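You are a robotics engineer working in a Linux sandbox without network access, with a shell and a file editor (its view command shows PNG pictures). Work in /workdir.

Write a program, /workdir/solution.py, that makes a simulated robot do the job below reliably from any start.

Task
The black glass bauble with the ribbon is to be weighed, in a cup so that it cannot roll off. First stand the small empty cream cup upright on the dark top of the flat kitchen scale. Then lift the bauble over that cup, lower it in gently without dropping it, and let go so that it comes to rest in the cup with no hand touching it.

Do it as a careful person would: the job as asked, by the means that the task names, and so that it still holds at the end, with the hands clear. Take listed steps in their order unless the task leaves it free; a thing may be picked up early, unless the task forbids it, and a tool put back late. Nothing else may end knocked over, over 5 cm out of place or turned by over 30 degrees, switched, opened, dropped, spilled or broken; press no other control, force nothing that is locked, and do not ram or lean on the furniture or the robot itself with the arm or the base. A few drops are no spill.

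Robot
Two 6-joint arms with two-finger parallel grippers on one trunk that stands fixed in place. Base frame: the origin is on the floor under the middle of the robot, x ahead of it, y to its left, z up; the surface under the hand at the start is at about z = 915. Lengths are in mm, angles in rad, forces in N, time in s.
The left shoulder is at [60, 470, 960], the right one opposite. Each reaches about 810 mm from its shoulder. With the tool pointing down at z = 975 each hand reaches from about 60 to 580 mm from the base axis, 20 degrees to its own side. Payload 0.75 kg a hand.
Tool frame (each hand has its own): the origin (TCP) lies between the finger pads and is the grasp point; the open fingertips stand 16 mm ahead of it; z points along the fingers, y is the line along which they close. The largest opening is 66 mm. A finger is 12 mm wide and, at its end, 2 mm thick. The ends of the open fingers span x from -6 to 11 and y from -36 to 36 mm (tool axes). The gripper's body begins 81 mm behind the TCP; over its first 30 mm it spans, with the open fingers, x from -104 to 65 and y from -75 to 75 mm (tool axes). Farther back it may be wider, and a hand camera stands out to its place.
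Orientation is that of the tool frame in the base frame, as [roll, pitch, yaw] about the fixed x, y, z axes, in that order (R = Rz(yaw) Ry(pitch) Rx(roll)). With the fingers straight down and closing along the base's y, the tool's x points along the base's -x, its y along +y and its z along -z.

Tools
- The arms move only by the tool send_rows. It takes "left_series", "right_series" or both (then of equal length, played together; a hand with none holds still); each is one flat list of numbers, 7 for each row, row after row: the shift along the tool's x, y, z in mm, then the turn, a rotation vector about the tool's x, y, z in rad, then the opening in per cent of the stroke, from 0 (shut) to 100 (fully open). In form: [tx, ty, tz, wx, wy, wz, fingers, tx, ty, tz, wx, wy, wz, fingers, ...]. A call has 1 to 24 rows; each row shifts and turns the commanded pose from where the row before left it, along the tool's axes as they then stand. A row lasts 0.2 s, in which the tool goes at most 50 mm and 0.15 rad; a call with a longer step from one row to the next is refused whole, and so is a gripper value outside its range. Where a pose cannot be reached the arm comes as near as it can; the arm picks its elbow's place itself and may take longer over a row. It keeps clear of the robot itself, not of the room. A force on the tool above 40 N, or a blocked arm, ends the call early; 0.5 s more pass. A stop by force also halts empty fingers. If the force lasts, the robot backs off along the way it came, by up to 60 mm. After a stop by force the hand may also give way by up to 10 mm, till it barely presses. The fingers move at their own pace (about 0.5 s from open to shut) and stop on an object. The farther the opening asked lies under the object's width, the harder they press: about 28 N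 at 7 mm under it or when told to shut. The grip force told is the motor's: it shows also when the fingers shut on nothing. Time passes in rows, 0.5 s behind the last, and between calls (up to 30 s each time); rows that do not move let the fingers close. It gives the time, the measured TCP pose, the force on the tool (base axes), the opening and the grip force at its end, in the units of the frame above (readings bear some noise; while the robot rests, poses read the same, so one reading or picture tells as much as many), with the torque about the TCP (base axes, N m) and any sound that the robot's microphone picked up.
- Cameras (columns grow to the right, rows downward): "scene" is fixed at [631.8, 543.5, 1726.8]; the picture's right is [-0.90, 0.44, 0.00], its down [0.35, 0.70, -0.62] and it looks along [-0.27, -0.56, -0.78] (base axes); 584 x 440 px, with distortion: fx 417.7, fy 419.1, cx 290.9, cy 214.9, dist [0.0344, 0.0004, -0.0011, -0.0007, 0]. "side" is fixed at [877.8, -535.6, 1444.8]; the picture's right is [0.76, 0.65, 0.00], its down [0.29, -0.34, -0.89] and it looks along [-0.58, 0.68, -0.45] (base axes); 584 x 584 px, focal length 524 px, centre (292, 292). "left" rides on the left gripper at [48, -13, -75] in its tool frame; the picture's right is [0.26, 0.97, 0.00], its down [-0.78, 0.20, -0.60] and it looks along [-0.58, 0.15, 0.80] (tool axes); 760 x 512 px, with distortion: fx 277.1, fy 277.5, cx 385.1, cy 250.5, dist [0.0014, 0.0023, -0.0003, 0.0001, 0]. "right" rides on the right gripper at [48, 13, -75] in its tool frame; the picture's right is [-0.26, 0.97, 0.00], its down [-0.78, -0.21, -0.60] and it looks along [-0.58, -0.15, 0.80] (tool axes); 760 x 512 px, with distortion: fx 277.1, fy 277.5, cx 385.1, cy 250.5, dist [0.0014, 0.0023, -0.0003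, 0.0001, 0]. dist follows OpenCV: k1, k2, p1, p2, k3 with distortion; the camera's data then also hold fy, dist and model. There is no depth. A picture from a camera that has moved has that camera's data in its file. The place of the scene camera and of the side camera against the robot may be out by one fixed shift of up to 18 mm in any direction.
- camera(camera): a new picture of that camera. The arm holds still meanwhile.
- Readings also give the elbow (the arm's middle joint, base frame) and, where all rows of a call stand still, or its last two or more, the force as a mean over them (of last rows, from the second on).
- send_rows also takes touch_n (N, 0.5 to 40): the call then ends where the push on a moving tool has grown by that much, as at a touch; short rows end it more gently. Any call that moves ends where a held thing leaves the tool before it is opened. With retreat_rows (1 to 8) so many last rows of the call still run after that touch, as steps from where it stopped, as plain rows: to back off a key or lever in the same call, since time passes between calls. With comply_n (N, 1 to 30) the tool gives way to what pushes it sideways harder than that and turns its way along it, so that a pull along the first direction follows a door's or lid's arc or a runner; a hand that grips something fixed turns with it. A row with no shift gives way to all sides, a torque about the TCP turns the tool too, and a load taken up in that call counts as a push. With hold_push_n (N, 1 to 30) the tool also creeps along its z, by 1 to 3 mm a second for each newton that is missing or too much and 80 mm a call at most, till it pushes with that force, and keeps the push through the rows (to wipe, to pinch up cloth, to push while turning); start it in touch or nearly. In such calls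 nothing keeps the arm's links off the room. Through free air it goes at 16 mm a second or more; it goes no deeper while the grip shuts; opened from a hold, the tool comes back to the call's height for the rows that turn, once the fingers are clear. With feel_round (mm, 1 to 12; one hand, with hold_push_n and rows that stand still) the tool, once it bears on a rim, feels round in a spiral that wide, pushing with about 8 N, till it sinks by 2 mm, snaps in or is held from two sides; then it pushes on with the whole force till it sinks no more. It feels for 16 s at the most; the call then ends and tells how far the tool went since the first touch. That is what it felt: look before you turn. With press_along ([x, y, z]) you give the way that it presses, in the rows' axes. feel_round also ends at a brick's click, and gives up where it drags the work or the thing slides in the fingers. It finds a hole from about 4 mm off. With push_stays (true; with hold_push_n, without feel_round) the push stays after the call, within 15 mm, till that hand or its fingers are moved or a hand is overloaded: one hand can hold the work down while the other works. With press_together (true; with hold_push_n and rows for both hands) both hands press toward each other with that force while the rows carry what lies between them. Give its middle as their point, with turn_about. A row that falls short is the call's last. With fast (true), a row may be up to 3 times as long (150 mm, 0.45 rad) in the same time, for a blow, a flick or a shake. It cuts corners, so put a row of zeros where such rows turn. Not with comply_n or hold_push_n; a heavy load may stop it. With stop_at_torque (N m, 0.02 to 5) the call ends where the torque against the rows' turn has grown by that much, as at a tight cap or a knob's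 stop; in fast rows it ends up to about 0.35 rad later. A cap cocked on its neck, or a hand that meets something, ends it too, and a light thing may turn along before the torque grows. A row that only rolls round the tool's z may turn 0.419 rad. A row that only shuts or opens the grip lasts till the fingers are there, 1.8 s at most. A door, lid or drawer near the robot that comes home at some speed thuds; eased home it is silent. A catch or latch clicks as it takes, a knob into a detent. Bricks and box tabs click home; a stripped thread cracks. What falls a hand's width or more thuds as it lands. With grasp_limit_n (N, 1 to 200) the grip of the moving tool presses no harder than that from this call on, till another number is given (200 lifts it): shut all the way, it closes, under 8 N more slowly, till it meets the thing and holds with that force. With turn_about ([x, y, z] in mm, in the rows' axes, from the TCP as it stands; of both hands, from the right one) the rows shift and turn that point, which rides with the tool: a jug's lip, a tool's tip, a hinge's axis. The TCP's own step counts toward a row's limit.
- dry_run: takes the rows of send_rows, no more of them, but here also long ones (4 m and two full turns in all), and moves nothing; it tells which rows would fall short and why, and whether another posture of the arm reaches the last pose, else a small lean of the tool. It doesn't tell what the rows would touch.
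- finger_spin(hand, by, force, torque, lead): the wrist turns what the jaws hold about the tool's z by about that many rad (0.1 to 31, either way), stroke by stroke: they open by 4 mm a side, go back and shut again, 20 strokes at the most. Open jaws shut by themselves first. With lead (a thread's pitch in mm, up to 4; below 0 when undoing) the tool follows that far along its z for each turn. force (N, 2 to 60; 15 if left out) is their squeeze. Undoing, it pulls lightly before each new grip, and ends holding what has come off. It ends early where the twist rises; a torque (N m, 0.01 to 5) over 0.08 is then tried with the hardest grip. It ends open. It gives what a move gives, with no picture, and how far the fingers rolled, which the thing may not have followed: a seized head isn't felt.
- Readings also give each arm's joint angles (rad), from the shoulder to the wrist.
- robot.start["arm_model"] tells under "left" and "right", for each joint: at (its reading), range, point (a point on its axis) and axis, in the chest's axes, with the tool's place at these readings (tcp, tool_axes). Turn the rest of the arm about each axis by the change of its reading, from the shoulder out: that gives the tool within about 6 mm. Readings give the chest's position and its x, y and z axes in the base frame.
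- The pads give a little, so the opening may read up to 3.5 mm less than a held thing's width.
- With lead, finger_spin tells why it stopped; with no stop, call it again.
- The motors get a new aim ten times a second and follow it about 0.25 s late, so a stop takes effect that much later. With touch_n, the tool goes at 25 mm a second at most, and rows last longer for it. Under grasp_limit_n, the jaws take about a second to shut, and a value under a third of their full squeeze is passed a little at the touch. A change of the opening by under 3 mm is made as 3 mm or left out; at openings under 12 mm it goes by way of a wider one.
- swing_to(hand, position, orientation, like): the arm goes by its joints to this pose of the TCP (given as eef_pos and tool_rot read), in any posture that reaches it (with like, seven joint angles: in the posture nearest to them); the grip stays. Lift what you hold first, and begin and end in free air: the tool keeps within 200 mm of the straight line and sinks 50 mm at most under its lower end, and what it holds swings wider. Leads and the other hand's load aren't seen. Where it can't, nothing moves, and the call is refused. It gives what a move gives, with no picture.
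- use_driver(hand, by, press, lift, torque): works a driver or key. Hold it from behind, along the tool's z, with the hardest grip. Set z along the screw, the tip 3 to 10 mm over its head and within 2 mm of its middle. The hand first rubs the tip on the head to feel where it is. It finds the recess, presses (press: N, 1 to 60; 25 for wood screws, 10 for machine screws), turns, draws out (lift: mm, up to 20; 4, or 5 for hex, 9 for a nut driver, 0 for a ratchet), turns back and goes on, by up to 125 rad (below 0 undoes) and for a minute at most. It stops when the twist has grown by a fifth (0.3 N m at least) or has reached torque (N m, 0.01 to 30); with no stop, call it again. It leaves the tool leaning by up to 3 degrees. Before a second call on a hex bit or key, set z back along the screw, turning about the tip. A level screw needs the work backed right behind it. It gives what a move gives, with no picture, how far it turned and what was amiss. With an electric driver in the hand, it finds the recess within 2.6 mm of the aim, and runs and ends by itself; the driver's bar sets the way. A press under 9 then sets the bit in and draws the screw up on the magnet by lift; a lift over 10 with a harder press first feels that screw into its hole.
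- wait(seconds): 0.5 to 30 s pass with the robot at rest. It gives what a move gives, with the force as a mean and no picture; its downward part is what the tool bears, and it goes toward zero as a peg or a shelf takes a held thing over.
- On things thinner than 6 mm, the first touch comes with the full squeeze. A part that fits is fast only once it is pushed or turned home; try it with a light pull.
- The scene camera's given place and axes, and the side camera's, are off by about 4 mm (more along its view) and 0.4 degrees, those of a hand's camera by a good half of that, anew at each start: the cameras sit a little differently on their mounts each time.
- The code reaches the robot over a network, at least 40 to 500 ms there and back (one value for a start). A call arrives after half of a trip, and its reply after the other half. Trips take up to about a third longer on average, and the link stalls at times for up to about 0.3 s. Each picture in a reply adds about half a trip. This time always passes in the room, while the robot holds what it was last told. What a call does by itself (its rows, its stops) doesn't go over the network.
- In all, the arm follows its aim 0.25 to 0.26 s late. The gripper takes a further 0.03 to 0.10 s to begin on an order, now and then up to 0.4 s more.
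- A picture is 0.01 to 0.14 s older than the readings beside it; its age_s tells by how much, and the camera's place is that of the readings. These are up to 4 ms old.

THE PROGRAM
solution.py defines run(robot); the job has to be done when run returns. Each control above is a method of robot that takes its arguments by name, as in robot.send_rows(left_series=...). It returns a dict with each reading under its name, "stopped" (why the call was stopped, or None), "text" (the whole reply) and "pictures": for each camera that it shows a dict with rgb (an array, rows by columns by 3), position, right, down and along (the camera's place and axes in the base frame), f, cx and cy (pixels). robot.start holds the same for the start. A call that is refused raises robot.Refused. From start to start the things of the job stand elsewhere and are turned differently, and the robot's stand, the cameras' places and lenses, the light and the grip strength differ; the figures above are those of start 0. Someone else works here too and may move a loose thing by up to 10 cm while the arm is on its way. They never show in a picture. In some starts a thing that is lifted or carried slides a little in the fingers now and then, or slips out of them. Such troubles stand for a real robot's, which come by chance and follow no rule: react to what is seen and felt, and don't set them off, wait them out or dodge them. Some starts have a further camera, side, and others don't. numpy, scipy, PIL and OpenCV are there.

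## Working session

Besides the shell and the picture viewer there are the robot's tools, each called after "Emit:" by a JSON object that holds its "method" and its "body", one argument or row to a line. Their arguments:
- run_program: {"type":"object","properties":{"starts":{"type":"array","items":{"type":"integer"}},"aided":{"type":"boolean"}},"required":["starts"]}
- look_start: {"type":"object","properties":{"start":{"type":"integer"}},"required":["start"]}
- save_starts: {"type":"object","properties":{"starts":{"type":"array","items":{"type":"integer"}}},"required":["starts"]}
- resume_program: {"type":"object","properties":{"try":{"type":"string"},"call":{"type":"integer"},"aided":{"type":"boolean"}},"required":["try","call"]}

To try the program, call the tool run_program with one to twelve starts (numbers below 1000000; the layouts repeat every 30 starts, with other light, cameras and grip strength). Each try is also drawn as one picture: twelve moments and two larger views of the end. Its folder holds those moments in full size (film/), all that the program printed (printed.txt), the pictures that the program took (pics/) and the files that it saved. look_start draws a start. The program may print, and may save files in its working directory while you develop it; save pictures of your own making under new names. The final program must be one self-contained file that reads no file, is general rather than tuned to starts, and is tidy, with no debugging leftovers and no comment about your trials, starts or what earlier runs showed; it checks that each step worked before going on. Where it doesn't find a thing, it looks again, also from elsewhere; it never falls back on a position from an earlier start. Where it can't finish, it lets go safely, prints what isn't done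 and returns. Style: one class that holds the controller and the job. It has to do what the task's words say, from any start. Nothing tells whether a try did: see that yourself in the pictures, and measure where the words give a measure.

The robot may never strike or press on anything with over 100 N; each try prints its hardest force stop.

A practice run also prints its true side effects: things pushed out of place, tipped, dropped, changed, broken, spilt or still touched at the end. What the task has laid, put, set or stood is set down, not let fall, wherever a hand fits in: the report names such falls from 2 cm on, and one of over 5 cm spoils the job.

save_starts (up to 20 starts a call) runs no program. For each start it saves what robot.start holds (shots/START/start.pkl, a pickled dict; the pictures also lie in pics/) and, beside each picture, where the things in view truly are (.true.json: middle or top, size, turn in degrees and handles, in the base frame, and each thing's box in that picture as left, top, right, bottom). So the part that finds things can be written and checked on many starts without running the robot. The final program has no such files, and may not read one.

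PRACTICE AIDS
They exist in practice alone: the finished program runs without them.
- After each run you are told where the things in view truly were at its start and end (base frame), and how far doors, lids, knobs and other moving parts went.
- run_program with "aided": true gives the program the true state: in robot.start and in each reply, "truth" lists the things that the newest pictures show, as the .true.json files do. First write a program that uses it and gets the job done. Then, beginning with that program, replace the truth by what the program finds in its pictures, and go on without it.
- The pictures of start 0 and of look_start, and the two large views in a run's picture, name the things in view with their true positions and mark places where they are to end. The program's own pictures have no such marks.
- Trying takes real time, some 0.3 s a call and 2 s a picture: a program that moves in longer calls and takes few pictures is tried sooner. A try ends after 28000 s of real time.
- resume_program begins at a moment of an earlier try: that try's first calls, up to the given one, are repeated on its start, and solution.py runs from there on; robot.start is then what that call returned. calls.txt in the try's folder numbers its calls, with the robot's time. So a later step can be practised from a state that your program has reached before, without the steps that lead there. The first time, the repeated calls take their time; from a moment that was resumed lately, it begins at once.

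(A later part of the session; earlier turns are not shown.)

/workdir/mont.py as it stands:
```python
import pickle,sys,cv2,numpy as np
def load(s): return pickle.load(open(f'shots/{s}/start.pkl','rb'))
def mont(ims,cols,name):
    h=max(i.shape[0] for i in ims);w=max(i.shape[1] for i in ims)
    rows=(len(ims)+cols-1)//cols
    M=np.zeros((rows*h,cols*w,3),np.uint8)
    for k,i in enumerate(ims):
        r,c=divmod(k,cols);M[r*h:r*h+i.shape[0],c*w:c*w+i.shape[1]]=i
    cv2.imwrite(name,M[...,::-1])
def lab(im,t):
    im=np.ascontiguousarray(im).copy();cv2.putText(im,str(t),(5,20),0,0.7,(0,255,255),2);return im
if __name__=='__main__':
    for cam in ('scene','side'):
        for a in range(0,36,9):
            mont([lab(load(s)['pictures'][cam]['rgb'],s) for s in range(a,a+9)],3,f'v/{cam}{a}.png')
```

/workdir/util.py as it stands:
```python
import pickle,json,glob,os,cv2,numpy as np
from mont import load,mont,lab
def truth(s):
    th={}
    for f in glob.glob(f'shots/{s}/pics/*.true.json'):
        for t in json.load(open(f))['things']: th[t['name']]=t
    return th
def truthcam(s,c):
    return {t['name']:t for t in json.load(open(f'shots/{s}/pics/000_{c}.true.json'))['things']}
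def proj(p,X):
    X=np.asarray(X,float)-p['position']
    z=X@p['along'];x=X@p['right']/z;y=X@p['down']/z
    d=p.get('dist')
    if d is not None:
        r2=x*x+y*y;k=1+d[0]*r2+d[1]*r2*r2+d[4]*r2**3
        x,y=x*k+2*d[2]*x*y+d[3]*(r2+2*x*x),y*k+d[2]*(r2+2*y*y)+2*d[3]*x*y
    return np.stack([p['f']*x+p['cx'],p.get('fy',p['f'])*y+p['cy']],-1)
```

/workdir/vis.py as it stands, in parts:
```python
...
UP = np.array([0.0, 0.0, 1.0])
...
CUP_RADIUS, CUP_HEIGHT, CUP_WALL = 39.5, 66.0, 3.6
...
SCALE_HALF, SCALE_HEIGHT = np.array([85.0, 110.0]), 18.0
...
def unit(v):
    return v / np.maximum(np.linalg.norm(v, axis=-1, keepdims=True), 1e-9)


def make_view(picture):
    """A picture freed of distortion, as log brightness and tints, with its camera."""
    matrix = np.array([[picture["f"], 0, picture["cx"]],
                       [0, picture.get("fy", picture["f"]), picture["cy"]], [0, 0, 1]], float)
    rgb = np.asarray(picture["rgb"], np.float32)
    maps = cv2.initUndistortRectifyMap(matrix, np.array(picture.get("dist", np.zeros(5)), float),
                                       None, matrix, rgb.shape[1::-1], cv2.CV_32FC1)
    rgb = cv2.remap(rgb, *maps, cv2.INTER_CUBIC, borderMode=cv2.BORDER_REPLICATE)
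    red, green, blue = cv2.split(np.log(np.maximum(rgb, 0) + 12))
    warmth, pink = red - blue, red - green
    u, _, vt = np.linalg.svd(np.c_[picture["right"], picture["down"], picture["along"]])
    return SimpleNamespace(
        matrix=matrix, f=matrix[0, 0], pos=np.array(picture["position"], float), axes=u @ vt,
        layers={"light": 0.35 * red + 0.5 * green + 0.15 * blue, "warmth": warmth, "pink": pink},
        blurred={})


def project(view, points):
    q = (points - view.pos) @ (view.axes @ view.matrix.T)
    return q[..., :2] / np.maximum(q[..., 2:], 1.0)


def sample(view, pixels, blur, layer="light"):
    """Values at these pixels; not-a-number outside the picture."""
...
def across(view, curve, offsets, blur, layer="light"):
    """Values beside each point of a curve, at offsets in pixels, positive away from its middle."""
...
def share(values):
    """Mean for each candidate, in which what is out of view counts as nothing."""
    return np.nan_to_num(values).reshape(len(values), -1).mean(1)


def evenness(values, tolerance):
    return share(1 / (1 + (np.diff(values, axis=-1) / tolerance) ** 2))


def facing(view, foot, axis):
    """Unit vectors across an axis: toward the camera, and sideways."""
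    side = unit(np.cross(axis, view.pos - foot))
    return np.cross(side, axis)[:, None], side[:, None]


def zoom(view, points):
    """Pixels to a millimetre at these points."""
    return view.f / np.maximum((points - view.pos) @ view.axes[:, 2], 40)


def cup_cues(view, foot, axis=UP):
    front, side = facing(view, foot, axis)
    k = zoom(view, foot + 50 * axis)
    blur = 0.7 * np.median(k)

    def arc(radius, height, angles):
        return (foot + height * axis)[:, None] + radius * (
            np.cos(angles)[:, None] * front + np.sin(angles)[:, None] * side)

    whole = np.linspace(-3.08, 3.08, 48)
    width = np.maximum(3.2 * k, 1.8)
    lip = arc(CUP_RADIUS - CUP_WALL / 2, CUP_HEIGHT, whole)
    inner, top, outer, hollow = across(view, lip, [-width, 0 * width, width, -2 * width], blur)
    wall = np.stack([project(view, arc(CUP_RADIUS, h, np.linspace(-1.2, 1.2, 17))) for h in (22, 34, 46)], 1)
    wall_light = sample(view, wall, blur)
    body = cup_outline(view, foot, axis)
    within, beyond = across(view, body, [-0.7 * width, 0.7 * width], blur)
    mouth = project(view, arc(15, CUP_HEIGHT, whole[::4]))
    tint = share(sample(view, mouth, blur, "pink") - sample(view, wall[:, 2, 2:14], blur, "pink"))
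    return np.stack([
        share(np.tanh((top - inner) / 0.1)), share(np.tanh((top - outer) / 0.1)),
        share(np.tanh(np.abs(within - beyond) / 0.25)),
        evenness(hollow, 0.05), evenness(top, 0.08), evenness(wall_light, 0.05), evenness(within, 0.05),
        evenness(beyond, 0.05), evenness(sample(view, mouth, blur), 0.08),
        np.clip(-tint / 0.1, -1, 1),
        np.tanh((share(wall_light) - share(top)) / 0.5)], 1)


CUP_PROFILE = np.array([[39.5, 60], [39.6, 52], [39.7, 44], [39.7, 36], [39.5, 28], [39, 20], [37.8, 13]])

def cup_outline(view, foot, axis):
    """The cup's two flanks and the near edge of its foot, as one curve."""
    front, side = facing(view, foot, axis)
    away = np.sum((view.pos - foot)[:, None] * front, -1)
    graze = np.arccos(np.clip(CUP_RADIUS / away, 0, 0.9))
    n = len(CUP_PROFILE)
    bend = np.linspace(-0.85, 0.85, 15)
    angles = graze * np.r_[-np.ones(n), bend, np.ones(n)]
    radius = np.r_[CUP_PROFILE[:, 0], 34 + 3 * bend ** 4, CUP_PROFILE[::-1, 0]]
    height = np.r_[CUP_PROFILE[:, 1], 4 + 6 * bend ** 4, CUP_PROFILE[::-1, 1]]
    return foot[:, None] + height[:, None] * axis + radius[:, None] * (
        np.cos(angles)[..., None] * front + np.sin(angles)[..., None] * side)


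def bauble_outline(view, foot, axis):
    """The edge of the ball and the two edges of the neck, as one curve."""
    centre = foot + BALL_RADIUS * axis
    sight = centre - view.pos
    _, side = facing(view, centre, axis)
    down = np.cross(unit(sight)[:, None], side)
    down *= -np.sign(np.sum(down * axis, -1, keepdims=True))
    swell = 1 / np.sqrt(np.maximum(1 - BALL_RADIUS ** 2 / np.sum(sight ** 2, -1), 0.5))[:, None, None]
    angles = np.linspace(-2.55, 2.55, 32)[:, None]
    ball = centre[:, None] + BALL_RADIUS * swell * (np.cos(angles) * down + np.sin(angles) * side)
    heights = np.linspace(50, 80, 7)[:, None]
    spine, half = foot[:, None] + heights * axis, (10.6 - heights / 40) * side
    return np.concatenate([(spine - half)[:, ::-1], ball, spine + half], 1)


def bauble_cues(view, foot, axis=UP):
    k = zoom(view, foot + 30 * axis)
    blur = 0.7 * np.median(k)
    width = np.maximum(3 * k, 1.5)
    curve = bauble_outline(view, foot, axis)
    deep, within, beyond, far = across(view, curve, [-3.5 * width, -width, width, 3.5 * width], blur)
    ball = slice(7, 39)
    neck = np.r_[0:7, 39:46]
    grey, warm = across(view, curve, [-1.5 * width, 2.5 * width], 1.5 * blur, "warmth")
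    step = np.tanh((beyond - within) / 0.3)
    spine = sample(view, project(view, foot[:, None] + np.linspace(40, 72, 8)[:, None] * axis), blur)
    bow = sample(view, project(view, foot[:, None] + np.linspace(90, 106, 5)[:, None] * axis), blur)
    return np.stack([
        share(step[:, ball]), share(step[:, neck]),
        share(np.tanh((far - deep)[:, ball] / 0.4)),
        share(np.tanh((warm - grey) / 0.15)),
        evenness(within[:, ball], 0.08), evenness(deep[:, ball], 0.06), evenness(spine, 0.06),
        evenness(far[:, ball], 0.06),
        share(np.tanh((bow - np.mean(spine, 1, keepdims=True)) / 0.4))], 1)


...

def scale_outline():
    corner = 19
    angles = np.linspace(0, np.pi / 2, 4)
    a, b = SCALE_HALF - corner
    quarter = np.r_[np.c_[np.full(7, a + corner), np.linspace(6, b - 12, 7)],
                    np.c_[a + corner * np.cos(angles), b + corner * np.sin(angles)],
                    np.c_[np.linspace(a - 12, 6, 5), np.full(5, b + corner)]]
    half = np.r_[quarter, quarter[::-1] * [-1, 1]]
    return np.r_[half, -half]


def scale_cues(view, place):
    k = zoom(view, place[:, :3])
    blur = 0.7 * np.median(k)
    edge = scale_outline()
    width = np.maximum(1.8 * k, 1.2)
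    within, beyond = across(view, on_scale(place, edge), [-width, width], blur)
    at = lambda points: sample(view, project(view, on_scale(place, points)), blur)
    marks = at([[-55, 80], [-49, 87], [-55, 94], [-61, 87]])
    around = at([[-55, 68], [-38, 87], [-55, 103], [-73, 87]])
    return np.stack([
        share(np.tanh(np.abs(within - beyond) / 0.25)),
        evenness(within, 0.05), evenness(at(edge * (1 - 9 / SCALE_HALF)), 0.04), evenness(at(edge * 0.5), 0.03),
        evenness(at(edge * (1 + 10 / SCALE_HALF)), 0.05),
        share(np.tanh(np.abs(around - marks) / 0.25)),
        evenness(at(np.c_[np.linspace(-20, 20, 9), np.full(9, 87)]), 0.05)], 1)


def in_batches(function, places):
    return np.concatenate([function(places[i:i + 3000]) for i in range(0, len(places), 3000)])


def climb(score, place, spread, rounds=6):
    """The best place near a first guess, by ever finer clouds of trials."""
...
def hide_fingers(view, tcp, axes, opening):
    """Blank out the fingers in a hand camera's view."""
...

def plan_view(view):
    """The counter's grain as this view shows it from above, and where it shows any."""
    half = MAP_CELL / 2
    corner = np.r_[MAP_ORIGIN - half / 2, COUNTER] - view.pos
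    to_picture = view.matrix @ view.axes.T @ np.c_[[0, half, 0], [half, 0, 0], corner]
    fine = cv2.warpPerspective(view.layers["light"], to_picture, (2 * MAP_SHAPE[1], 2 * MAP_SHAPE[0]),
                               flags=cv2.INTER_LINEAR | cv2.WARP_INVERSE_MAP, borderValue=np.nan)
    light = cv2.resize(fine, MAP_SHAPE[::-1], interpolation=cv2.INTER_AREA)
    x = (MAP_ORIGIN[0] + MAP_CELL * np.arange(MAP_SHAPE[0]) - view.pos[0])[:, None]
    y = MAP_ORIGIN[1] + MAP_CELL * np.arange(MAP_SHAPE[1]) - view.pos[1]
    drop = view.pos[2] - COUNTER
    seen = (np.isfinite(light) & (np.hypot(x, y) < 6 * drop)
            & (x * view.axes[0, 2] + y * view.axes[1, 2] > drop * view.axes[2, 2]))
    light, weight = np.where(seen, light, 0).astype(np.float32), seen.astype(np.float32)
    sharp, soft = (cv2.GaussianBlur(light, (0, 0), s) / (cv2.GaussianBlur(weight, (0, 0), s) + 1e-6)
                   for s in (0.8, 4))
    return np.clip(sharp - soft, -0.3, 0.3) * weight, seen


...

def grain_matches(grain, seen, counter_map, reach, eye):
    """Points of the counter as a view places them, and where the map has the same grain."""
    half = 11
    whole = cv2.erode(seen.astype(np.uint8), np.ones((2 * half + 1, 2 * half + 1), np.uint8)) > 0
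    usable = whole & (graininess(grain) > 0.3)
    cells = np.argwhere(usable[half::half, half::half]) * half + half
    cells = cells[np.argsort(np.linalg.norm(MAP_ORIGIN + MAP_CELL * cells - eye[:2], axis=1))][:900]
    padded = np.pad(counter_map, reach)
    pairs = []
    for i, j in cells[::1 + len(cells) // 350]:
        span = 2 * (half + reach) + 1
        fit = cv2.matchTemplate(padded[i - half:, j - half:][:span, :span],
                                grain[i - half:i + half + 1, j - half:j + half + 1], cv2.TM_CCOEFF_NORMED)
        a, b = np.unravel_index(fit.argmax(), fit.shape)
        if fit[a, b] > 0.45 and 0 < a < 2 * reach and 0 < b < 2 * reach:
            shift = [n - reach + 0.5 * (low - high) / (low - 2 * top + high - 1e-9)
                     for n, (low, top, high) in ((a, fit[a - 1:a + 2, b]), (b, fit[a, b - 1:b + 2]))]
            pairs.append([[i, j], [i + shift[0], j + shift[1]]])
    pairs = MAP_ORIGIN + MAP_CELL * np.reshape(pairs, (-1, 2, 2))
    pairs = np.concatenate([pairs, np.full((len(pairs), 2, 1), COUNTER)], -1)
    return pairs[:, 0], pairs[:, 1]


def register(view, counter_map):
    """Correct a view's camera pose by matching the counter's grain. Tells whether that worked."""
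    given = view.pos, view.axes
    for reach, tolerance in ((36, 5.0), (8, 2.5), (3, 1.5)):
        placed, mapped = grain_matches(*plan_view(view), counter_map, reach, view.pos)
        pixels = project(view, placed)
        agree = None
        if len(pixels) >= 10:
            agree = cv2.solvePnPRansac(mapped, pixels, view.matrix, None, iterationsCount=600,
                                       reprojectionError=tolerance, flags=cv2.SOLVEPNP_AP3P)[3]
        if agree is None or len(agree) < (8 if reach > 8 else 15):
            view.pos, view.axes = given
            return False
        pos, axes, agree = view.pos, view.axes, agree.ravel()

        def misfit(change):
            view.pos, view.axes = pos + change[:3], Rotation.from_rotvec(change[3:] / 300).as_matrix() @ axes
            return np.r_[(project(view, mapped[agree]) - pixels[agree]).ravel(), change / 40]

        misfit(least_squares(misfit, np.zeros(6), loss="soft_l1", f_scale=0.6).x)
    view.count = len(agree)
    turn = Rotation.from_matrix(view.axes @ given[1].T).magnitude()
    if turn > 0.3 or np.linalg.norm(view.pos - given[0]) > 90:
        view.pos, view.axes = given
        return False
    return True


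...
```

```bash
cd /workdir && cat t8.py && ls runs/003_start2 runs/003_start2/* | head -80 && cat runs/003_start2/printed.txt && cat shots/0/pics/000_scene.true.json
```

```text
from t7 import *
import sys
WS={'cup':(cup_cues,np.array([3,1,1.2,1,-1,.7,.7,-.4,.7,-1,0]),'tasting cup'),'bauble':(bauble_cues,np.array([2,1.5,1,.2,0,0,.6,-2.2,.4]),'glass bauble'),
 'scale':(scale_cues,np.array([3,.5,1,1,-2,.7,-.7]),'kitchen scale')}
out={k:[] for k in WS}
for s in range(int(sys.argv[1]),80,2):
    V,M=views(s,False);st=load(s);T=truth(s)
    for name,(cues,W,key) in WS.items():
        if name=='scale':
            g=np.stack(np.meshgrid(np.arange(300,760,10.),np.arange(-500,500,10.),[915.],np.radians(np.arange(0,180,10.)),indexing='ij'),-1).reshape(-1,4);t=np.array(T['kitchen scale pan']['top'][:2])+[0,18]
        else:
            g=np.stack(np.meshgrid(np.arange(220,800,4.),np.arange(-650,650,4.),[915.],indexing='ij'),-1).reshape(-1,3);t=np.array(T[key]['centre'][:2])
        v=V[0];h,w=v.layers['light'].shape
        u=project(v,g[:,:3]+[0,0,30]);G=g[(u>0).all(1)&(u[:,0]<w)&(u[:,1]<h)]
        sc=lambda P:cues(v,P)@W
        t0=time.time()
        pk=peaks(G,in_batches(sc,G),25,8)
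        if name=='scale':pk=[climb(sc,p+[0,0,0,a],[4,4,0,.06],4) for p in pk[:4] for a in(0,np.pi)]
        else:pk=[climb(sc,p,[3,3,0],3) for p in pk]
        P=np.array([p for p,_ in pk]);F=np.array([cues(v,p[None])[0] for p in P]);d=np.linalg.norm(P[:,:2]-t,axis=1)
        O=np.array([[climb(lambda P:cues(o,P)@W,p,[2,2,0,0][:len(p)],3)[1] for o in V[1:]] for p in P])
        out[name].append((s,P,F,d,O,time.time()-t0))
pickle.dump(out,open(f'mv{sys.argv[1]}.pkl','wb'))
runs/003_start2/calls.txt
runs/003_start2/film.png
runs/003_start2/log.pkl
runs/003_start2/printed.txt
runs/003_start2/solution.py

runs/003_start2:
calls.txt
film
film.png
log.pkl
pics
printed.txt
solution.py

runs/003_start2/film:
00_0s.png
01_5s.png
02_5s.png
03_11s.png
04_11s.png
05_16s.png
06_16s.png
07_23s.png
08_23s.png
09_27s.png
10_27s.png
11_29s.png

runs/003_start2/pics:
000_left.json
000_left.png
000_right.json
000_right.png
000_scene.json
000_scene.png
000_side.json
000_side.png
021_right.json
021_right.png
023_right.json
023_right.png
026_right.json
026_right.png
027_side.json
027_side.png
030_right.json
030_right.png
032_right.json
032_right.png
035_left.json
035_left.png
037_left.json
037_left.png
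039_left.json
039_left.png
041_left.json
041_left.png
042_side.json
042_side.png
043_scene.json
043_scene.png
left hand would fall short: row 2 (row 2: joint 2 at its end (1 is at the shoulder); short by 246.0 mm and 0.0 rad; no clear posture reaches the last pose from here)
move t 0.9 p [ 307.  -176.4 1168.3] err [-0.3  0.2  0. ] rot [ 0.11  0.11 -0.06] F [-2.3, -1.8, -2.8] w 66.0 0.1 None []
clock: 0.9
left_eef_pos: [300.6, 470.3, 1163.7]
left_tool_rot: [-3.14, -0.008, 3.14]
left_contact_force: [-0.6, 0.3, 0.6]
left_mean force: [0.35, 0.08, 1.06]
left_wrist_torque: [0.09, 0.06, 0.07]
left_grip_width: 66.0
left_finger_force: 0.0
left_joint angles: [-0.002, -0.328, 0.0, 1.559, 0.002, 1.92, -0.003]
left_elbow: [19.9, 469.9, 1263.0]
right_eef_pos: [307.0, -176.4, 1168.3]
right_tool_rot: [-3.138, -0.007, -3.142]
right_contact_force: [-2.3, -1.8, -2.8]
right_mean force: [-2.47, -1.99, -2.71]
right_wrist_torque: [0.02, -0.12, -0.05]
right_grip_width: 66.0
right_finger_force: 0.1
right_joint angles: [0.871, 0.178, 0.0, 0.97, 0.003, 2.002, 0.871]
right_elbow: [131.9, -385.0, 1244.8]
right joints allow a turn about the tool's z of: [2.094, -3.84]
chest position: [0.2, 0.1, 960.0]
chest axes: [[1.0, 0.0, 0.0], [0.0, 1.0, 0.0], [0.0, 0.0, 1.0]]
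['stopped', 'text', 'clock', 'left_eef_pos', 'left_tool_rot', 'left_contact_force', 'left_mean force', 'left_wrist_torque', 'left_grip_width', 'left_finger_force', 'left_joint angles', 'left_elbow', 'right_eef_pos', 'right_tool_rot', 'right_contact_force', 'right_mean force', 'right_wrist_torque', 'right_grip_width', 'right_finger_force', 'right_joint angles', 'right_elbow', "right joints allow a turn about the tool's z of", 'chest position', 'chest axes', 'truth', 'pictures']
move t 1.7 p [ 307.1 -176.4 1168.4] err [-0.2  0.2  0.1] rot [ 0.11  0.11 -0.06] F [-1.2, -1.6, -2.6] w 66.0 0.1 None []
move t 2.4 p [ 306.9 -176.4 1169.5] err [-0.4  0.2 -0.8] rot [ 0.17 -0.   -0.07] F [-11.1, -12.4, -14.9] w 66.0 0.0 None []
move t 3.2 p [ 306.3 -177.  1172.5] err [-1.  -0.4  0.2] rot [ 0.29 -0.11 -0.07] F [-11.9, -13.0, -16.8] w 66.0 0.1 None []
move t 4.0 p [ 305.7 -178.  1175.9] err [-1.6 -1.4  1.6] rot [ 0.41 -0.17 -0.  ] F [-12.4, -14.2, -17.3] w 66.0 0.0 None []
move t 4.7 p [ 305.6 -178.4 1177.7] err [-1.7 -1.8  1.4] rot [ 0.41 -0.17 -0.  ] F [-12.9, -14.4, -17.1] w 66.0 0.0 None []
move t 5.5 p [ 305.7 -178.3 1177.9] err [-1.6 -1.7  3.6] rot [ 0.41 -0.17 -0.  ] F [-3.6, -4.4, -0.8] w 66.0 0.1 None []
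move t 6.2 p [ 306.5 -177.4 1174.5] err [-0.8 -0.8  2.2] rot [ 0.3  -0.11 -0.  ] F [6.0, 7.0, 11.1] w 66.0 0.1 None []
move t 7.0 p [ 307.  -176.6 1171.6] err [-0.3  0.   1.3] rot [ 0.23  0.   -0.06] F [6.3, 7.5, 10.8] w 66.0 0.1 None []
move t 7.7 p [ 307.6 -176.  1167.6] err [ 0.3  0.6 -0.7] rot [-0.    0.17 -0.  ] F [8.1, 9.8, 12.3] w 66.0 0.0 None []
move t 8.5 p [ 307.5 -175.9 1167.5] err [ 0.2 -1.3 -0.8] rot [ 0.    0.17 -0.13] F [-1.4, -4.5, -3.3] w 66.0 0.2 None []
move t 9.3 p [ 307.  -175.2 1168.1] err [-0.3 -2.6 -0.2] rot [-0.    0.11 -0.  ] F [-9.7, -13.0, -15.0] w 66.0 0.0 None []
move t 10.0 p [ 306.4 -173.7 1170.5] err [-0.9 -3.1  2.2] rot [ 0.41 -0.17 -0.  ] F [-11.4, -15.5, -17.2] w 66.0 0.1 None []
move t 10.8 p [ 306.4 -173.6 1170.6] err [-0.9 -1.   2.3] rot [ 0.53 -0.17 -0.  ] F [-3.5, -4.5, -3.9] w 66.0 0.1 None []
move t 11.6 p [ 306.7 -173.8 1170.5] err [-0.6  0.8  2.2] rot [ 0.41 -0.17 -0.  ] F [-1.2, 0.3, 0.4] w 66.0 0.1 None []
move t 12.3 p [ 307.5 -174.5 1169.7] err [0.2 2.1 1.4] rot [ 0.29 -0.11 -0.13] F [6.7, 8.3, 10.5] w 66.0 0.1 None []
move t 14.1 p [ 381.2 -265.6 1101.4] err [ 0.8  2.8 -3.5] rot [-0.31  1.03 -0.36] F [11.7, 9.0, 7.1] w 66.0 0.1 None []
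taken ['stopped', 'text', 'taken', 'truth', 'pictures']
move t 15.3 p [ 410.1 -251.8 1051.5] err [-1.6  1.   7.2] rot [ 0.7  -0.45 -0.21] F [-0.1, 1.4, 6.7] w 66.0 0.1 None []
move t 16.4 p [ 425.9 -243.2 1021.5] err [-1.4  1.8  7.5] rot [ 0.78 -0.4  -0.15] F [0.4, 1.4, 7.4] w 66.0 0.0 None []
move t 18.1 p [ 381.9 -268.5 1093.3] err [  1.5  -0.1 -11.6] rot [-0.36  1.14 -0.48] F [2.1, 1.4, -9.3] w 66.0 0.1 None []
move t 19.3 p [ 381.4 -268.6 1095.4] err [ 1.  -0.2 -9.5] rot [-0.38  0.94 -0.3 ] F [2.6, -0.3, -7.6] w 0.0 25.4 None []
move t 20.4 p [ 380.7 -268.7 1095.7] err [ 0.3 -0.3 -9.2] rot [-0.5   1.07 -0.27] F [2.1, -1.7, -8.9] w 33.0 0.1 None []
move t 23.0 p [ 293.7  339.1 1154. ] err [ 1.4 -1.  -1. ] rot [0.62 0.59 0.09] F [8.2, -2.2, 9.9] w 66.0 0.1 None []
move t 24.8 p [ 325.7  321.  1049.6] err [-1.6  0.4  4.6] rot [ 0.13 -0.39 -0.15] F [-0.2, -1.2, 7.7] w 66.0 0.1 None []
move t 26.0 p [ 367.7  300.2 1000.8] err [-3.2  4.  -4.2] rot [0.56 0.49 0.15] F [-11.2, 5.7, -2.3] w 66.0 0.0 None []
move t 27.1 p [396.2 281.4 990. ] err [-5.3  2.3 -5. ] rot [ 0.62  0.59 -0.13] F [-11.1, 4.9, -0.6] w 66.0 0.0 None []
move t 28.7 p [ 331.   318.8 1043.4] err [ 3.7 -1.8 -1.6] rot [ 0.49  0.07 -0.23] F [10.3, -6.8, 3.0] w 66.0 0.1 None []
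{"time_s": 0.0, "things": [{"name": "tasting cup", "centre": [421.0, -199.0, 948.0], "size": [80.0, 78.0, 66.0], "yaw": 167.0, "tilt": 0, "foot_top_z": [915.0, 981.0], "box": [220, 154, 254, 192]}, {"name": "kitchen scale pan", "top": [550.0, 83.0, 933.0], "size": [146.0, 140.0], "yaw": 180.0}, {"name": "glass bauble", "centre": [625.0, 314.0, 1005.0], "size": [45.0, 45.0, 181.0], "yaw": 80.0, "tilt": 0, "foot_top_z": [915.0, 1096.0], "box": [216, 374, 250, 421]}, {"name": "kitchen scale tare button", "centre": [495.0, 187.0, 934.0], "handles": [[495.0, 187.0, 936.0]], "moves": "slides", "axis": [0.0, 0.0, -1.0], "now": -0.0, "shut_open": [0.0, 2.0], "box": [271, 311, 280, 319]}, {"name": "kitchen scale", "centre": [550.0, 101.0, 924.0], "size": [170.0, 220.0, 18.0], "yaw": 180.0, "tilt": 0, "foot_top_z": [915.0, 933.0], "box": [181, 242, 290, 354]}]}
```

View /workdir/start0/pics/000_side.png

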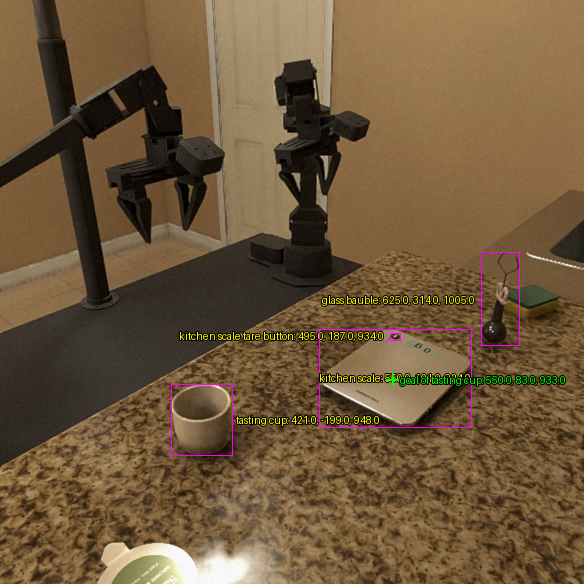

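```bash
cd /workdir && cat > t14.py <<'E'
from util import *
S={'L':np.array([60,470.]),'R':np.array([60,-470.])}
for s in range(30):
    T=truth(s);st=load(s)
    c=np.array(T['tasting cup']['centre'][:2]);b=np.array(T['glass bauble']['centre'][:2]);p=np.array(T['kitchen scale pan']['top'][:2])
    d=lambda x:'L%3d R%3d'%tuple(np.linalg.norm(x-S[h]) for h in 'LR')
    print('%2d'%s,'cup',c.astype(int),d(c),'| pan',p.astype(int),d(p),'| b',b.astype(int),d(b),'| hands',np.array(st['left_eef_pos'][:2]).astype(int),np.array(st['right_eef_pos'][:2]).astype(int))
E
python t14.py
```

```text
 0 cup [ 421 -199] L760 R451 | pan [550  83] L624 R738 | b [625 314] L586 R966 | hands [305 180] [ 266 -113]
 1 cup [ 419 -316] L864 R390 | pan [ 550 -149] L789 R585 | b [367  44] L525 R598 | hands [300 470] [ 304 -286]
 2 cup [ 464 -268] L841 R451 | pan [510 -68] L701 R603 | b [432 262] L426 R821 | hands [300 470] [ 307 -176]
 3 cup [404 -33] L609 R556 | pan [600 135] L635 R810 | b [460 404] L405 R961 | hands [291 201] [ 300 -470]
 4 cup [391  -3] L577 R572 | pan [550 124] L599 R770 | b [364 334] L333 R859 | hands [300 292] [ 300 -470]
 5 cup [ 506 -302] L891 R476 | pan [ 469 -118] L716 R539 | b [450 100] L537 R690 | hands [300 470] [ 285 -210]
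 6 cup [ 405 -111] L675 R497 | pan [600  92] L659 R779 | b [600 267] L576 R913 | hands [305 180] [ 272 -102]
 7 cup [ 452 -371] L927 R404 | pan [488 -68] L687 R587 | b [300 181] L375 R693 | hands [300 469] [ 273 -225]
 8 cup [377  13] L556 R577 | pan [550 200] L559 R830 | b [410 385] L360 R923 | hands [273 225] [ 300 -470]
 9 cup [ 494 -234] L827 R494 | pan [408 -68] L640 R531 | b [445 201] L469 R773 | hands [300 469] [ 253 -141]
10 cup [ 585 -244] L886 R571 | pan [600  10] L709 R722 | b [538 250] L526 R864 | hands [268 110] [ 245 -665]
11 cup [ 464 -359] L922 R418 | pan [427 -68] L651 R544 | b [397 247] L404 R792 | hands [300 470] [ 282 -214]
12 cup [ 472 -392] L955 R419 | pan [497 -68] L693 R593 | b [467 269] L453 R843 | hands [300 469] [ 310 -281]
13 cup [ 582 -216] L862 R580 | pan [540 -18] L684 R659 | b [585 168] L605 R826 | hands [276  88] [ 239 -671]
14 cup [ 612 -191] L861 R618 | pan [550  61] L638 R722 | b [443 414] L387 R963 | hands [264 119] [ 300 -470]
15 cup [486 -63] L682 R589 | pan [550 145] L587 R786 | b [535 338] L493 R937 | hands [273 226] [ 300 -470]
16 cup [ 600 -290] L932 R569 | pan [600 -66] L760 R674 | b [610 172] L625 R845 | hands [300 470] [ 225 -683]
17 cup [ 409 -108] L675 R502 | pan [550  87] L621 R741 | b [420 317] L391 R865 | hands [307 177] [281 -80]
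18 cup [ 461 -237] L812 R463 | pan [496  32] L618 R664 | b [527 219] L530 R832 | hands [266 114] [ 300 -187]
19 cup [ 533 -184] L807 R552 | pan [550  72] L631 R730 | b [402 283] L389 R827 | hands [260 128] [ 263 -123]
20 cup [ 367 -203] L739 R406 | pan [432 -18] L613 R585 | b [324 180] L392 R701 | hands [300 470] [ 253 -140]
21 cup [ 501 -478] L1045 R441 | pan [ 582 -168] L824 R603 | b [602 180] L614 R846 | hands [300 470] [ 311 -279]
22 cup [ 534 -284] L890 R509 | pan [ 550 -106] L756 R610 | b [430 212] L451 R775 | hands [300 469] [ 279 -218]
23 cup [ 455 -266] L835 R444 | pan [650 -93] L815 R700 | b [477 175] L510 R768 | hands [300 470] [ 292 -200]
24 cup [ 526 -129] L758 R577 | pan [600  70] L672 R763 | b [547 239] L539 R860 | hands [267 112] [ 271 -104]
25 cup [470 -86] L690 R561 | pan [550  83] L624 R738 | b [368 240] L384 R773 | hands [262 125] [ 300 -470]
26 cup [ 480 -330] L903 R442 | pan [ 596 -168] L833 R615 | b [459 158] L506 R744 | hands [300 470] [ 299 -292]
27 cup [ 523 -300] L898 R493 | pan [550 -77] L734 R628 | b [403  50] L542 R622 | hands [300 469] [ 311 -278]
28 cup [ 440 -281] L841 R424 | pan [ 600 -134] L810 R636 | b [551 178] L571 R813 | hands [300 470] [ 283 -213]
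29 cup [ 589 -109] L784 R640 | pan [600 128] L639 R805 | b [457 381] L406 R939 | hands [305 181] [ 300 -469]
```

```bash
cd /workdir && python - <<'E'
import cv2,numpy as np
from mont import mont
f=['021_right','023_right','026_right','037_left','039_left','041_left']
mont([cv2.resize(cv2.imread(f'runs/003_start2/pics/{n}.png')[...,::-1],(570,384)) for n in f],3,'v/a.png')
E
```

```text
(no output)
```

View /workdir/v/a.png

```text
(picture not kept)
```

```bash
cd /workdir && python - <<'E'
from util import *
st=load(0);m=st['arm_model']['left']
print(json.dumps(m)[:1500])
import matplotlib
E
cat t1.py | head -40
```

```text
{"at": [0.86743, 0.16371, 0.0, 0.98873, 0.00105, 1.9991, 0.86656], "range": [[-3.05433, 3.05433], [-1.81514, 1.22173], [0.0, 0.0], [0.03491, 3.10669], [-3.05433, 3.05433], [-1.8326, 2.19911], [-3.05433, 3.05433]], "point": [[60.0, 470.0, -48.0], [60.0, 470.0, 0.0], [60.0, 470.0, 0.0], [129.6, 387.9, 286.3], [247.8, 248.5, 367.5], [306.9, 178.8, 408.2], [306.2, 179.5, 303.4]], "axis": [[0.0, 0.0, -1.0], [0.7627, 0.6468, 0.0], [0.0, 0.0, 0.0], [0.7627, 0.6468, 0.0], [-0.591, 0.6969, -0.4063], [0.7629, 0.6465, -0.0009], [0.0071, -0.0069, 1.0]], "slides": [false, false, false, false, false, false, false], "tcp": [305.6, 180.2, 208.4], "tool_axes": [[-1.0, 0.0004, 0.0063], [0.0004, 1.0, 0.0069], [-0.0063, 0.0069, -1.0]]}
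from util import *
ims=[]
for s in (4,5,3,1):
    p=load(s)['pictures']['side'];t=truthcam(s,'side')['glass bauble']
    b=t['box'];c=np.array(t['centre'])
    x0=(b[0]+b[2])//2-45;y0=b[1]-15;K=4
    im=cv2.resize(np.pad(p['rgb'],((0,100),(0,100),(0,0)))[y0:y0+260,x0:x0+90],None,fx=K,fy=K,interpolation=cv2.INTER_CUBIC)
    im=(255*(im/255.)**0.7).astype(np.uint8)
    for h in range(0,190,10):
        u=(proj(p,[c[0],c[1],915+h])-[x0,y0]+.5)*K
        cv2.circle(im,tuple(u.astype(int)),2,(0,255,0),-1);cv2.putText(im,str(h),(int(u[0])+100,int(u[1])+4),0,.4,(0,255,0),1)
    cv2.rectangle(im,((b[0]-x0)*K,(b[1]-y0)*K),((b[2]-x0+1)*K,(b[3]-y0+1)*K),(255,0,255),1)
    ims.append(im)
mont(ims,4,'v/a.png')
# offsets
for s in range(40):
    st=load(s);o=[]
    for c in ('scene','side'):
        p=st['pictures'][c];T=truthcam(s,c)
        t=T.get('tasting cup')
        if t and 'box' in t:
            a=np.linspace(0,6.3,60);C=t['centre']
            P=np.concatenate([np.c_[C[0]+r*np.cos(a),C[1]+r*np.sin(a),z+0*a] for r,z in ((39.5,981),(39,935),(30,915))])
            u=proj(p,P);bb=np.r_[u.min(0),u.max(0)];d=np.array(t['box'])-bb
            dist=np.linalg.norm(np.array(C)-p['position'])
            o.append((c,np.round([(d[0]+d[2])/2*dist/p['f'],(d[1]+d[3])/2*dist/p['f']],1).tolist(),int(dist),round(p['f'])))
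    print(s,o)Traceback (most recent call last):
  File "<stdin>", line 4, in <module>
ModuleNotFoundError: No module named 'matplotlib'
```

```bash
cd /workdir && python - <<'E'
src=open('vis.py').read()
src=src.replace('''    warmth, pink = red - blue, red - green
''','')
src=src.replace('''layers={"light": 0.35 * red + 0.5 * green + 0.15 * blue, "warmth": warmth, "pink": pink},
        blurred={})''','''layers={"light": 0.35 * red + 0.5 * green + 0.15 * blue, "green": green - 0.75 * red - 0.25 * blue},
        blurred={})''')
a=src.index('def cup_cues');b=src.index('CUP_PROFILE =')
src=src[:a]+'''def cup_likeness(view, places):
    foot, axis = places[:, :3], unit(places[:, 3:])
    front, side = facing(view, foot, axis)
    k = zoom(view, foot + 50 * axis)
    blur = 0.7 * np.median(k)

    def arc(radius, height, angles):
        return (foot + height * axis)[:, None] + radius * (
            np.cos(angles)[:, None] * front + np.sin(angles)[:, None] * side)

    whole = np.linspace(-3.08, 3.08, 48)
    width = np.maximum(3.2 * k, 1.8)
    lip = arc(CUP_RADIUS - CUP_WALL / 2, CUP_HEIGHT, whole)
    inner, top, outer, hollow = across(view, lip, [-width, 0 * width, width, -2 * width], blur)
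    wall = np.stack([project(view, arc(CUP_RADIUS, h, np.linspace(-1.2, 1.2, 17))) for h in (22, 34, 46)], 1)
    within, beyond = across(view, cup_outline(view, foot, axis), [-0.7 * width, 0.7 * width], blur)
    mouth = project(view, arc(18, CUP_HEIGHT, whole[::4]))
    label = share(sample(view, mouth, blur, "green") - sample(view, project(view, lip[:, ::4]), blur, "green"))
    return (3 * share(np.tanh((top - inner) / 0.1)) + share(np.tanh((top - outer) / 0.1))
            + 1.2 * share(np.tanh(np.abs(within - beyond) / 0.25))
            + evenness(hollow, 0.05) - evenness(top, 0.08) + 0.7 * evenness(sample(view, wall, blur), 0.05)
            + 0.7 * evenness(within, 0.05) - 0.4 * evenness(beyond, 0.05)
            + 0.7 * evenness(sample(view, mouth, blur), 0.08) - 2 * np.clip((label - 0.015) / 0.04, 0, 1))


'''+src[b:]
src=src.replace("foot[:, None] + height[:, None] * axis + radius","foot[:, None] + height[:, None] * axis[:, None] + radius")
src=src.replace("np.sum(down * axis, -1","np.sum(down * axis[:, None], -1").replace("foot[:, None] + heights * axis,","foot[:, None] + heights * axis[:, None],")
a=src.index('def bauble_cues');b=src.index('def scale_outline')
src=src[:a]+'''def bauble_likeness(view, places):
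    foot, axis = places[:, :3], unit(places[:, 3:])
    k = zoom(view, foot + 30 * axis)
    blur = 0.7 * np.median(k)
    width = np.maximum(3 * k, 1.5)
    curve = bauble_outline(view, foot, axis)
    deep, within, beyond, far = across(view, curve, [-3.5 * width, -width, width, 3.5 * width], blur)
    ball, neck = slice(7, 39), np.r_[0:7, 39:46]
    step = np.tanh((beyond - within) / 0.3)
    spine, bow = (sample(view, project(view, foot[:, None] + heights[:, None] * axis[:, None]), blur)
                  for heights in (np.linspace(40, 72, 8), np.linspace(90, 106, 5)))
    return (2 * share(step[:, ball]) + 1.5 * share(step[:, neck]) + share(np.tanh((far - deep)[:, ball] / 0.4))
            + 0.6 * evenness(spine, 0.06) - 2.2 * evenness(far[:, ball], 0.06)
            + 0.4 * share(np.tanh((bow - np.mean(spine, 1, keepdims=True)) / 0.4)))


def on_scale(places, points):
    """Points of the scale's top, given across it and toward its display."""
    ahead = unit(places[:, None, 3:])
    a, b = np.asarray(points, float).T[..., None]
    return places[:, None, :3] + a * np.cross(ahead, UP) + b * ahead + SCALE_HEIGHT * UP


'''+src[b:]
a=src.index('def scale_cues');b=src.index('def in_batches')
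src=src[:a]+'''def scale_likeness(view, places):
    k = zoom(view, places[:, :3])
    blur = 0.7 * np.median(k)
    edge = scale_outline()
    width = np.maximum(1.8 * k, 1.2)

    def at(points):
        return sample(view, project(view, on_scale(places, points)), blur)

    within, beyond = across(view, on_scale(places, edge), [-width, width], blur)
    button = at([[-55, 80], [-49, 87], [-55, 94], [-61, 87]])
    around = at([[-55, 68], [-38, 87], [-55, 103], [-73, 87]])
    display = at(np.c_[np.linspace(-20, 20, 9), np.full(9, 87)])
    return (3 * share(np.tanh(np.abs(within - beyond) / 0.25)) + 0.5 * evenness(within, 0.05)
            + evenness(at(edge * (1 - 9 / SCALE_HALF)), 0.04) + evenness(at(edge * 0.5), 0.03)
            - 2 * evenness(at(edge * (1 + 10 / SCALE_HALF)), 0.05)
            + 0.7 * share(np.tanh(np.abs(around - button) / 0.25)) - 0.7 * evenness(display, 0.05))


'''+src[b:]
src=src.replace("    view.count = len(agree)\n","")
src=src.replace('''def grain_matches''','''def grain_matches''')
src=src.replace('''def plan_view''','''def lens_error(view, tcp, axes, opening):
    """How far a hand's camera sits from its given place, in tool axes, told by the outline of the fingers."""
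    corners = np.array([[-9.3, 0, -30], [-0.5, 0, 16], [9, 0, 16], [20, 12, -30]]) + [0, opening / 2, 0]
    edge = np.concatenate([np.linspace(a, b, n, endpoint=False)[1:]
                           for a, b, n in zip(corners, corners[1:], (14, 6, 14))])

    def sharpness(shifts, width):
        steps = [across(view, tcp + (edge * [1, sign, 1] - shifts[:, None]) @ axes.T, [-width, width], width / 1.5)
                 for sign in (-1, 1)]
        return sum(share(np.tanh((beyond - within) / 0.6)) for within, beyond in steps) / 2

    shift, _ = climb(lambda shifts: sharpness(shifts, 4), np.zeros(3), [2, 2, 3], 4)
    shift, quality = climb(lambda shifts: sharpness(shifts, 1.5), shift, [1, 1, 1], 5)
    return shift if quality > 0.3 and np.abs(shift).max() < 9 else np.zeros(3)


def plan_view''')
open('part_vis.py','w').write(src+'\n')
E
cat > t15.py <<'E'
from util import *
from part_vis import *
import time,sys
np.set_printoptions(precision=2,suppress=True,linewidth=170)
def pose(l,h):return np.array(l[h+'_eef_pos']),Rotation.from_euler('xyz',l[h+'_tool_rot']).as_matrix()
log=pickle.load(open('runs/003_start2/log.pkl','rb'));st=load(2)
sc=make_view(st['pictures']['scene']);M=plan_view(sc)[0]
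cup=climb(lambda p:cup_likeness(sc,p),np.r_[464,-268,915,UP],[9,9,0,0,0,0],8);print(cup)
b=climb(lambda p:bauble_likeness(sc,p),np.r_[432,262,915,UP],[9,9,0,0,0,0],8);print(b)
for c,r,l in log:
    if c not in('left','right'):continue
    v=make_view(r['pictures'][c]);hide_fingers(v,*pose(l,c),l[c+'_grip_width']);ok=register(v,M)
    f,p=(cup_likeness,cup[0]) if c=='right' else (bauble_likeness,b[0])
    t=time.time()
    a=climb(lambda p:f(v,p),p,[3,3,0,0,0,0]);a2=climb(lambda p:f(v,p),a[0],[2,2,2,0,0,0]);a3=climb(lambda p:f(v,p),a2[0],[2,2,2,.04,.04,0])
    print(c,ok,a[0][:3],'%.2f'%a[1],a2[0][:3],'%.2f'%a2[1],a3[0],'%.2f'%a3[1],'%.1f'%(time.time()-t))
E
OMP_NUM_THREADS=1 python t15.py
```

```text
(array([ 439.3 , -288.01,  915.  ,    0.  ,    0.  ,    1.  ]), np.float32(5.159622))
(array([407.06, 255.22, 915.  ,   0.  ,   0.  ,   1.  ]), np.float32(4.0319476))
right True [ 442.68 -288.4   915.  ] 4.61 [ 435.23 -290.09  922.99] 5.91 [ 435.29 -289.93  922.67    0.     -0.      1.  ] 5.93 0.3
right True [ 441.34 -286.51  915.  ] 3.77 [ 435.95 -288.46  921.16] 5.36 [ 435.94 -286.01  920.74   -0.     -0.04    1.  ] 5.50 0.2
right True [ 440.51 -287.47  915.  ] 3.21 [ 436.4  -288.97  920.32] 4.52 [ 435.47 -287.96  920.65    0.01   -0.02    1.  ] 4.65 0.4
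right True [ 439.81 -288.24  915.  ] 4.75 [ 437.91 -288.45  918.  ] 4.99 [ 437.71 -288.41  918.96   -0.01   -0.      1.  ] 5.01 0.3
right True [ 439.92 -288.84  915.  ] 3.91 [ 434.9  -288.87  922.6 ] 5.33 [ 434.04 -288.51  923.87    0.     -0.01    1.  ] 5.36 0.3
left True [418.07 251.95 915.  ] 2.69 [416.51 252.84 916.37] 2.70 [416.51 252.84 916.37   0.     0.     1.  ] 2.70 0.1
left True [404.45 259.98 915.  ] 4.06 [400.46 262.08 917.89] 4.18 [396.21 263.41 918.89  -0.01   0.     1.  ] 4.22 0.2
left True [398.3  261.73 915.  ] 3.79 [398.8  261.43 914.65] 3.81 [399.91 260.98 914.67  -0.05   0.02   1.  ] 3.81 0.2
left True [402.81 260.14 915.  ] 3.61 [401.21 260.8  915.59] 3.54 [399.53 261.47 915.45   0.08  -0.05   1.  ] 3.69 0.2
```

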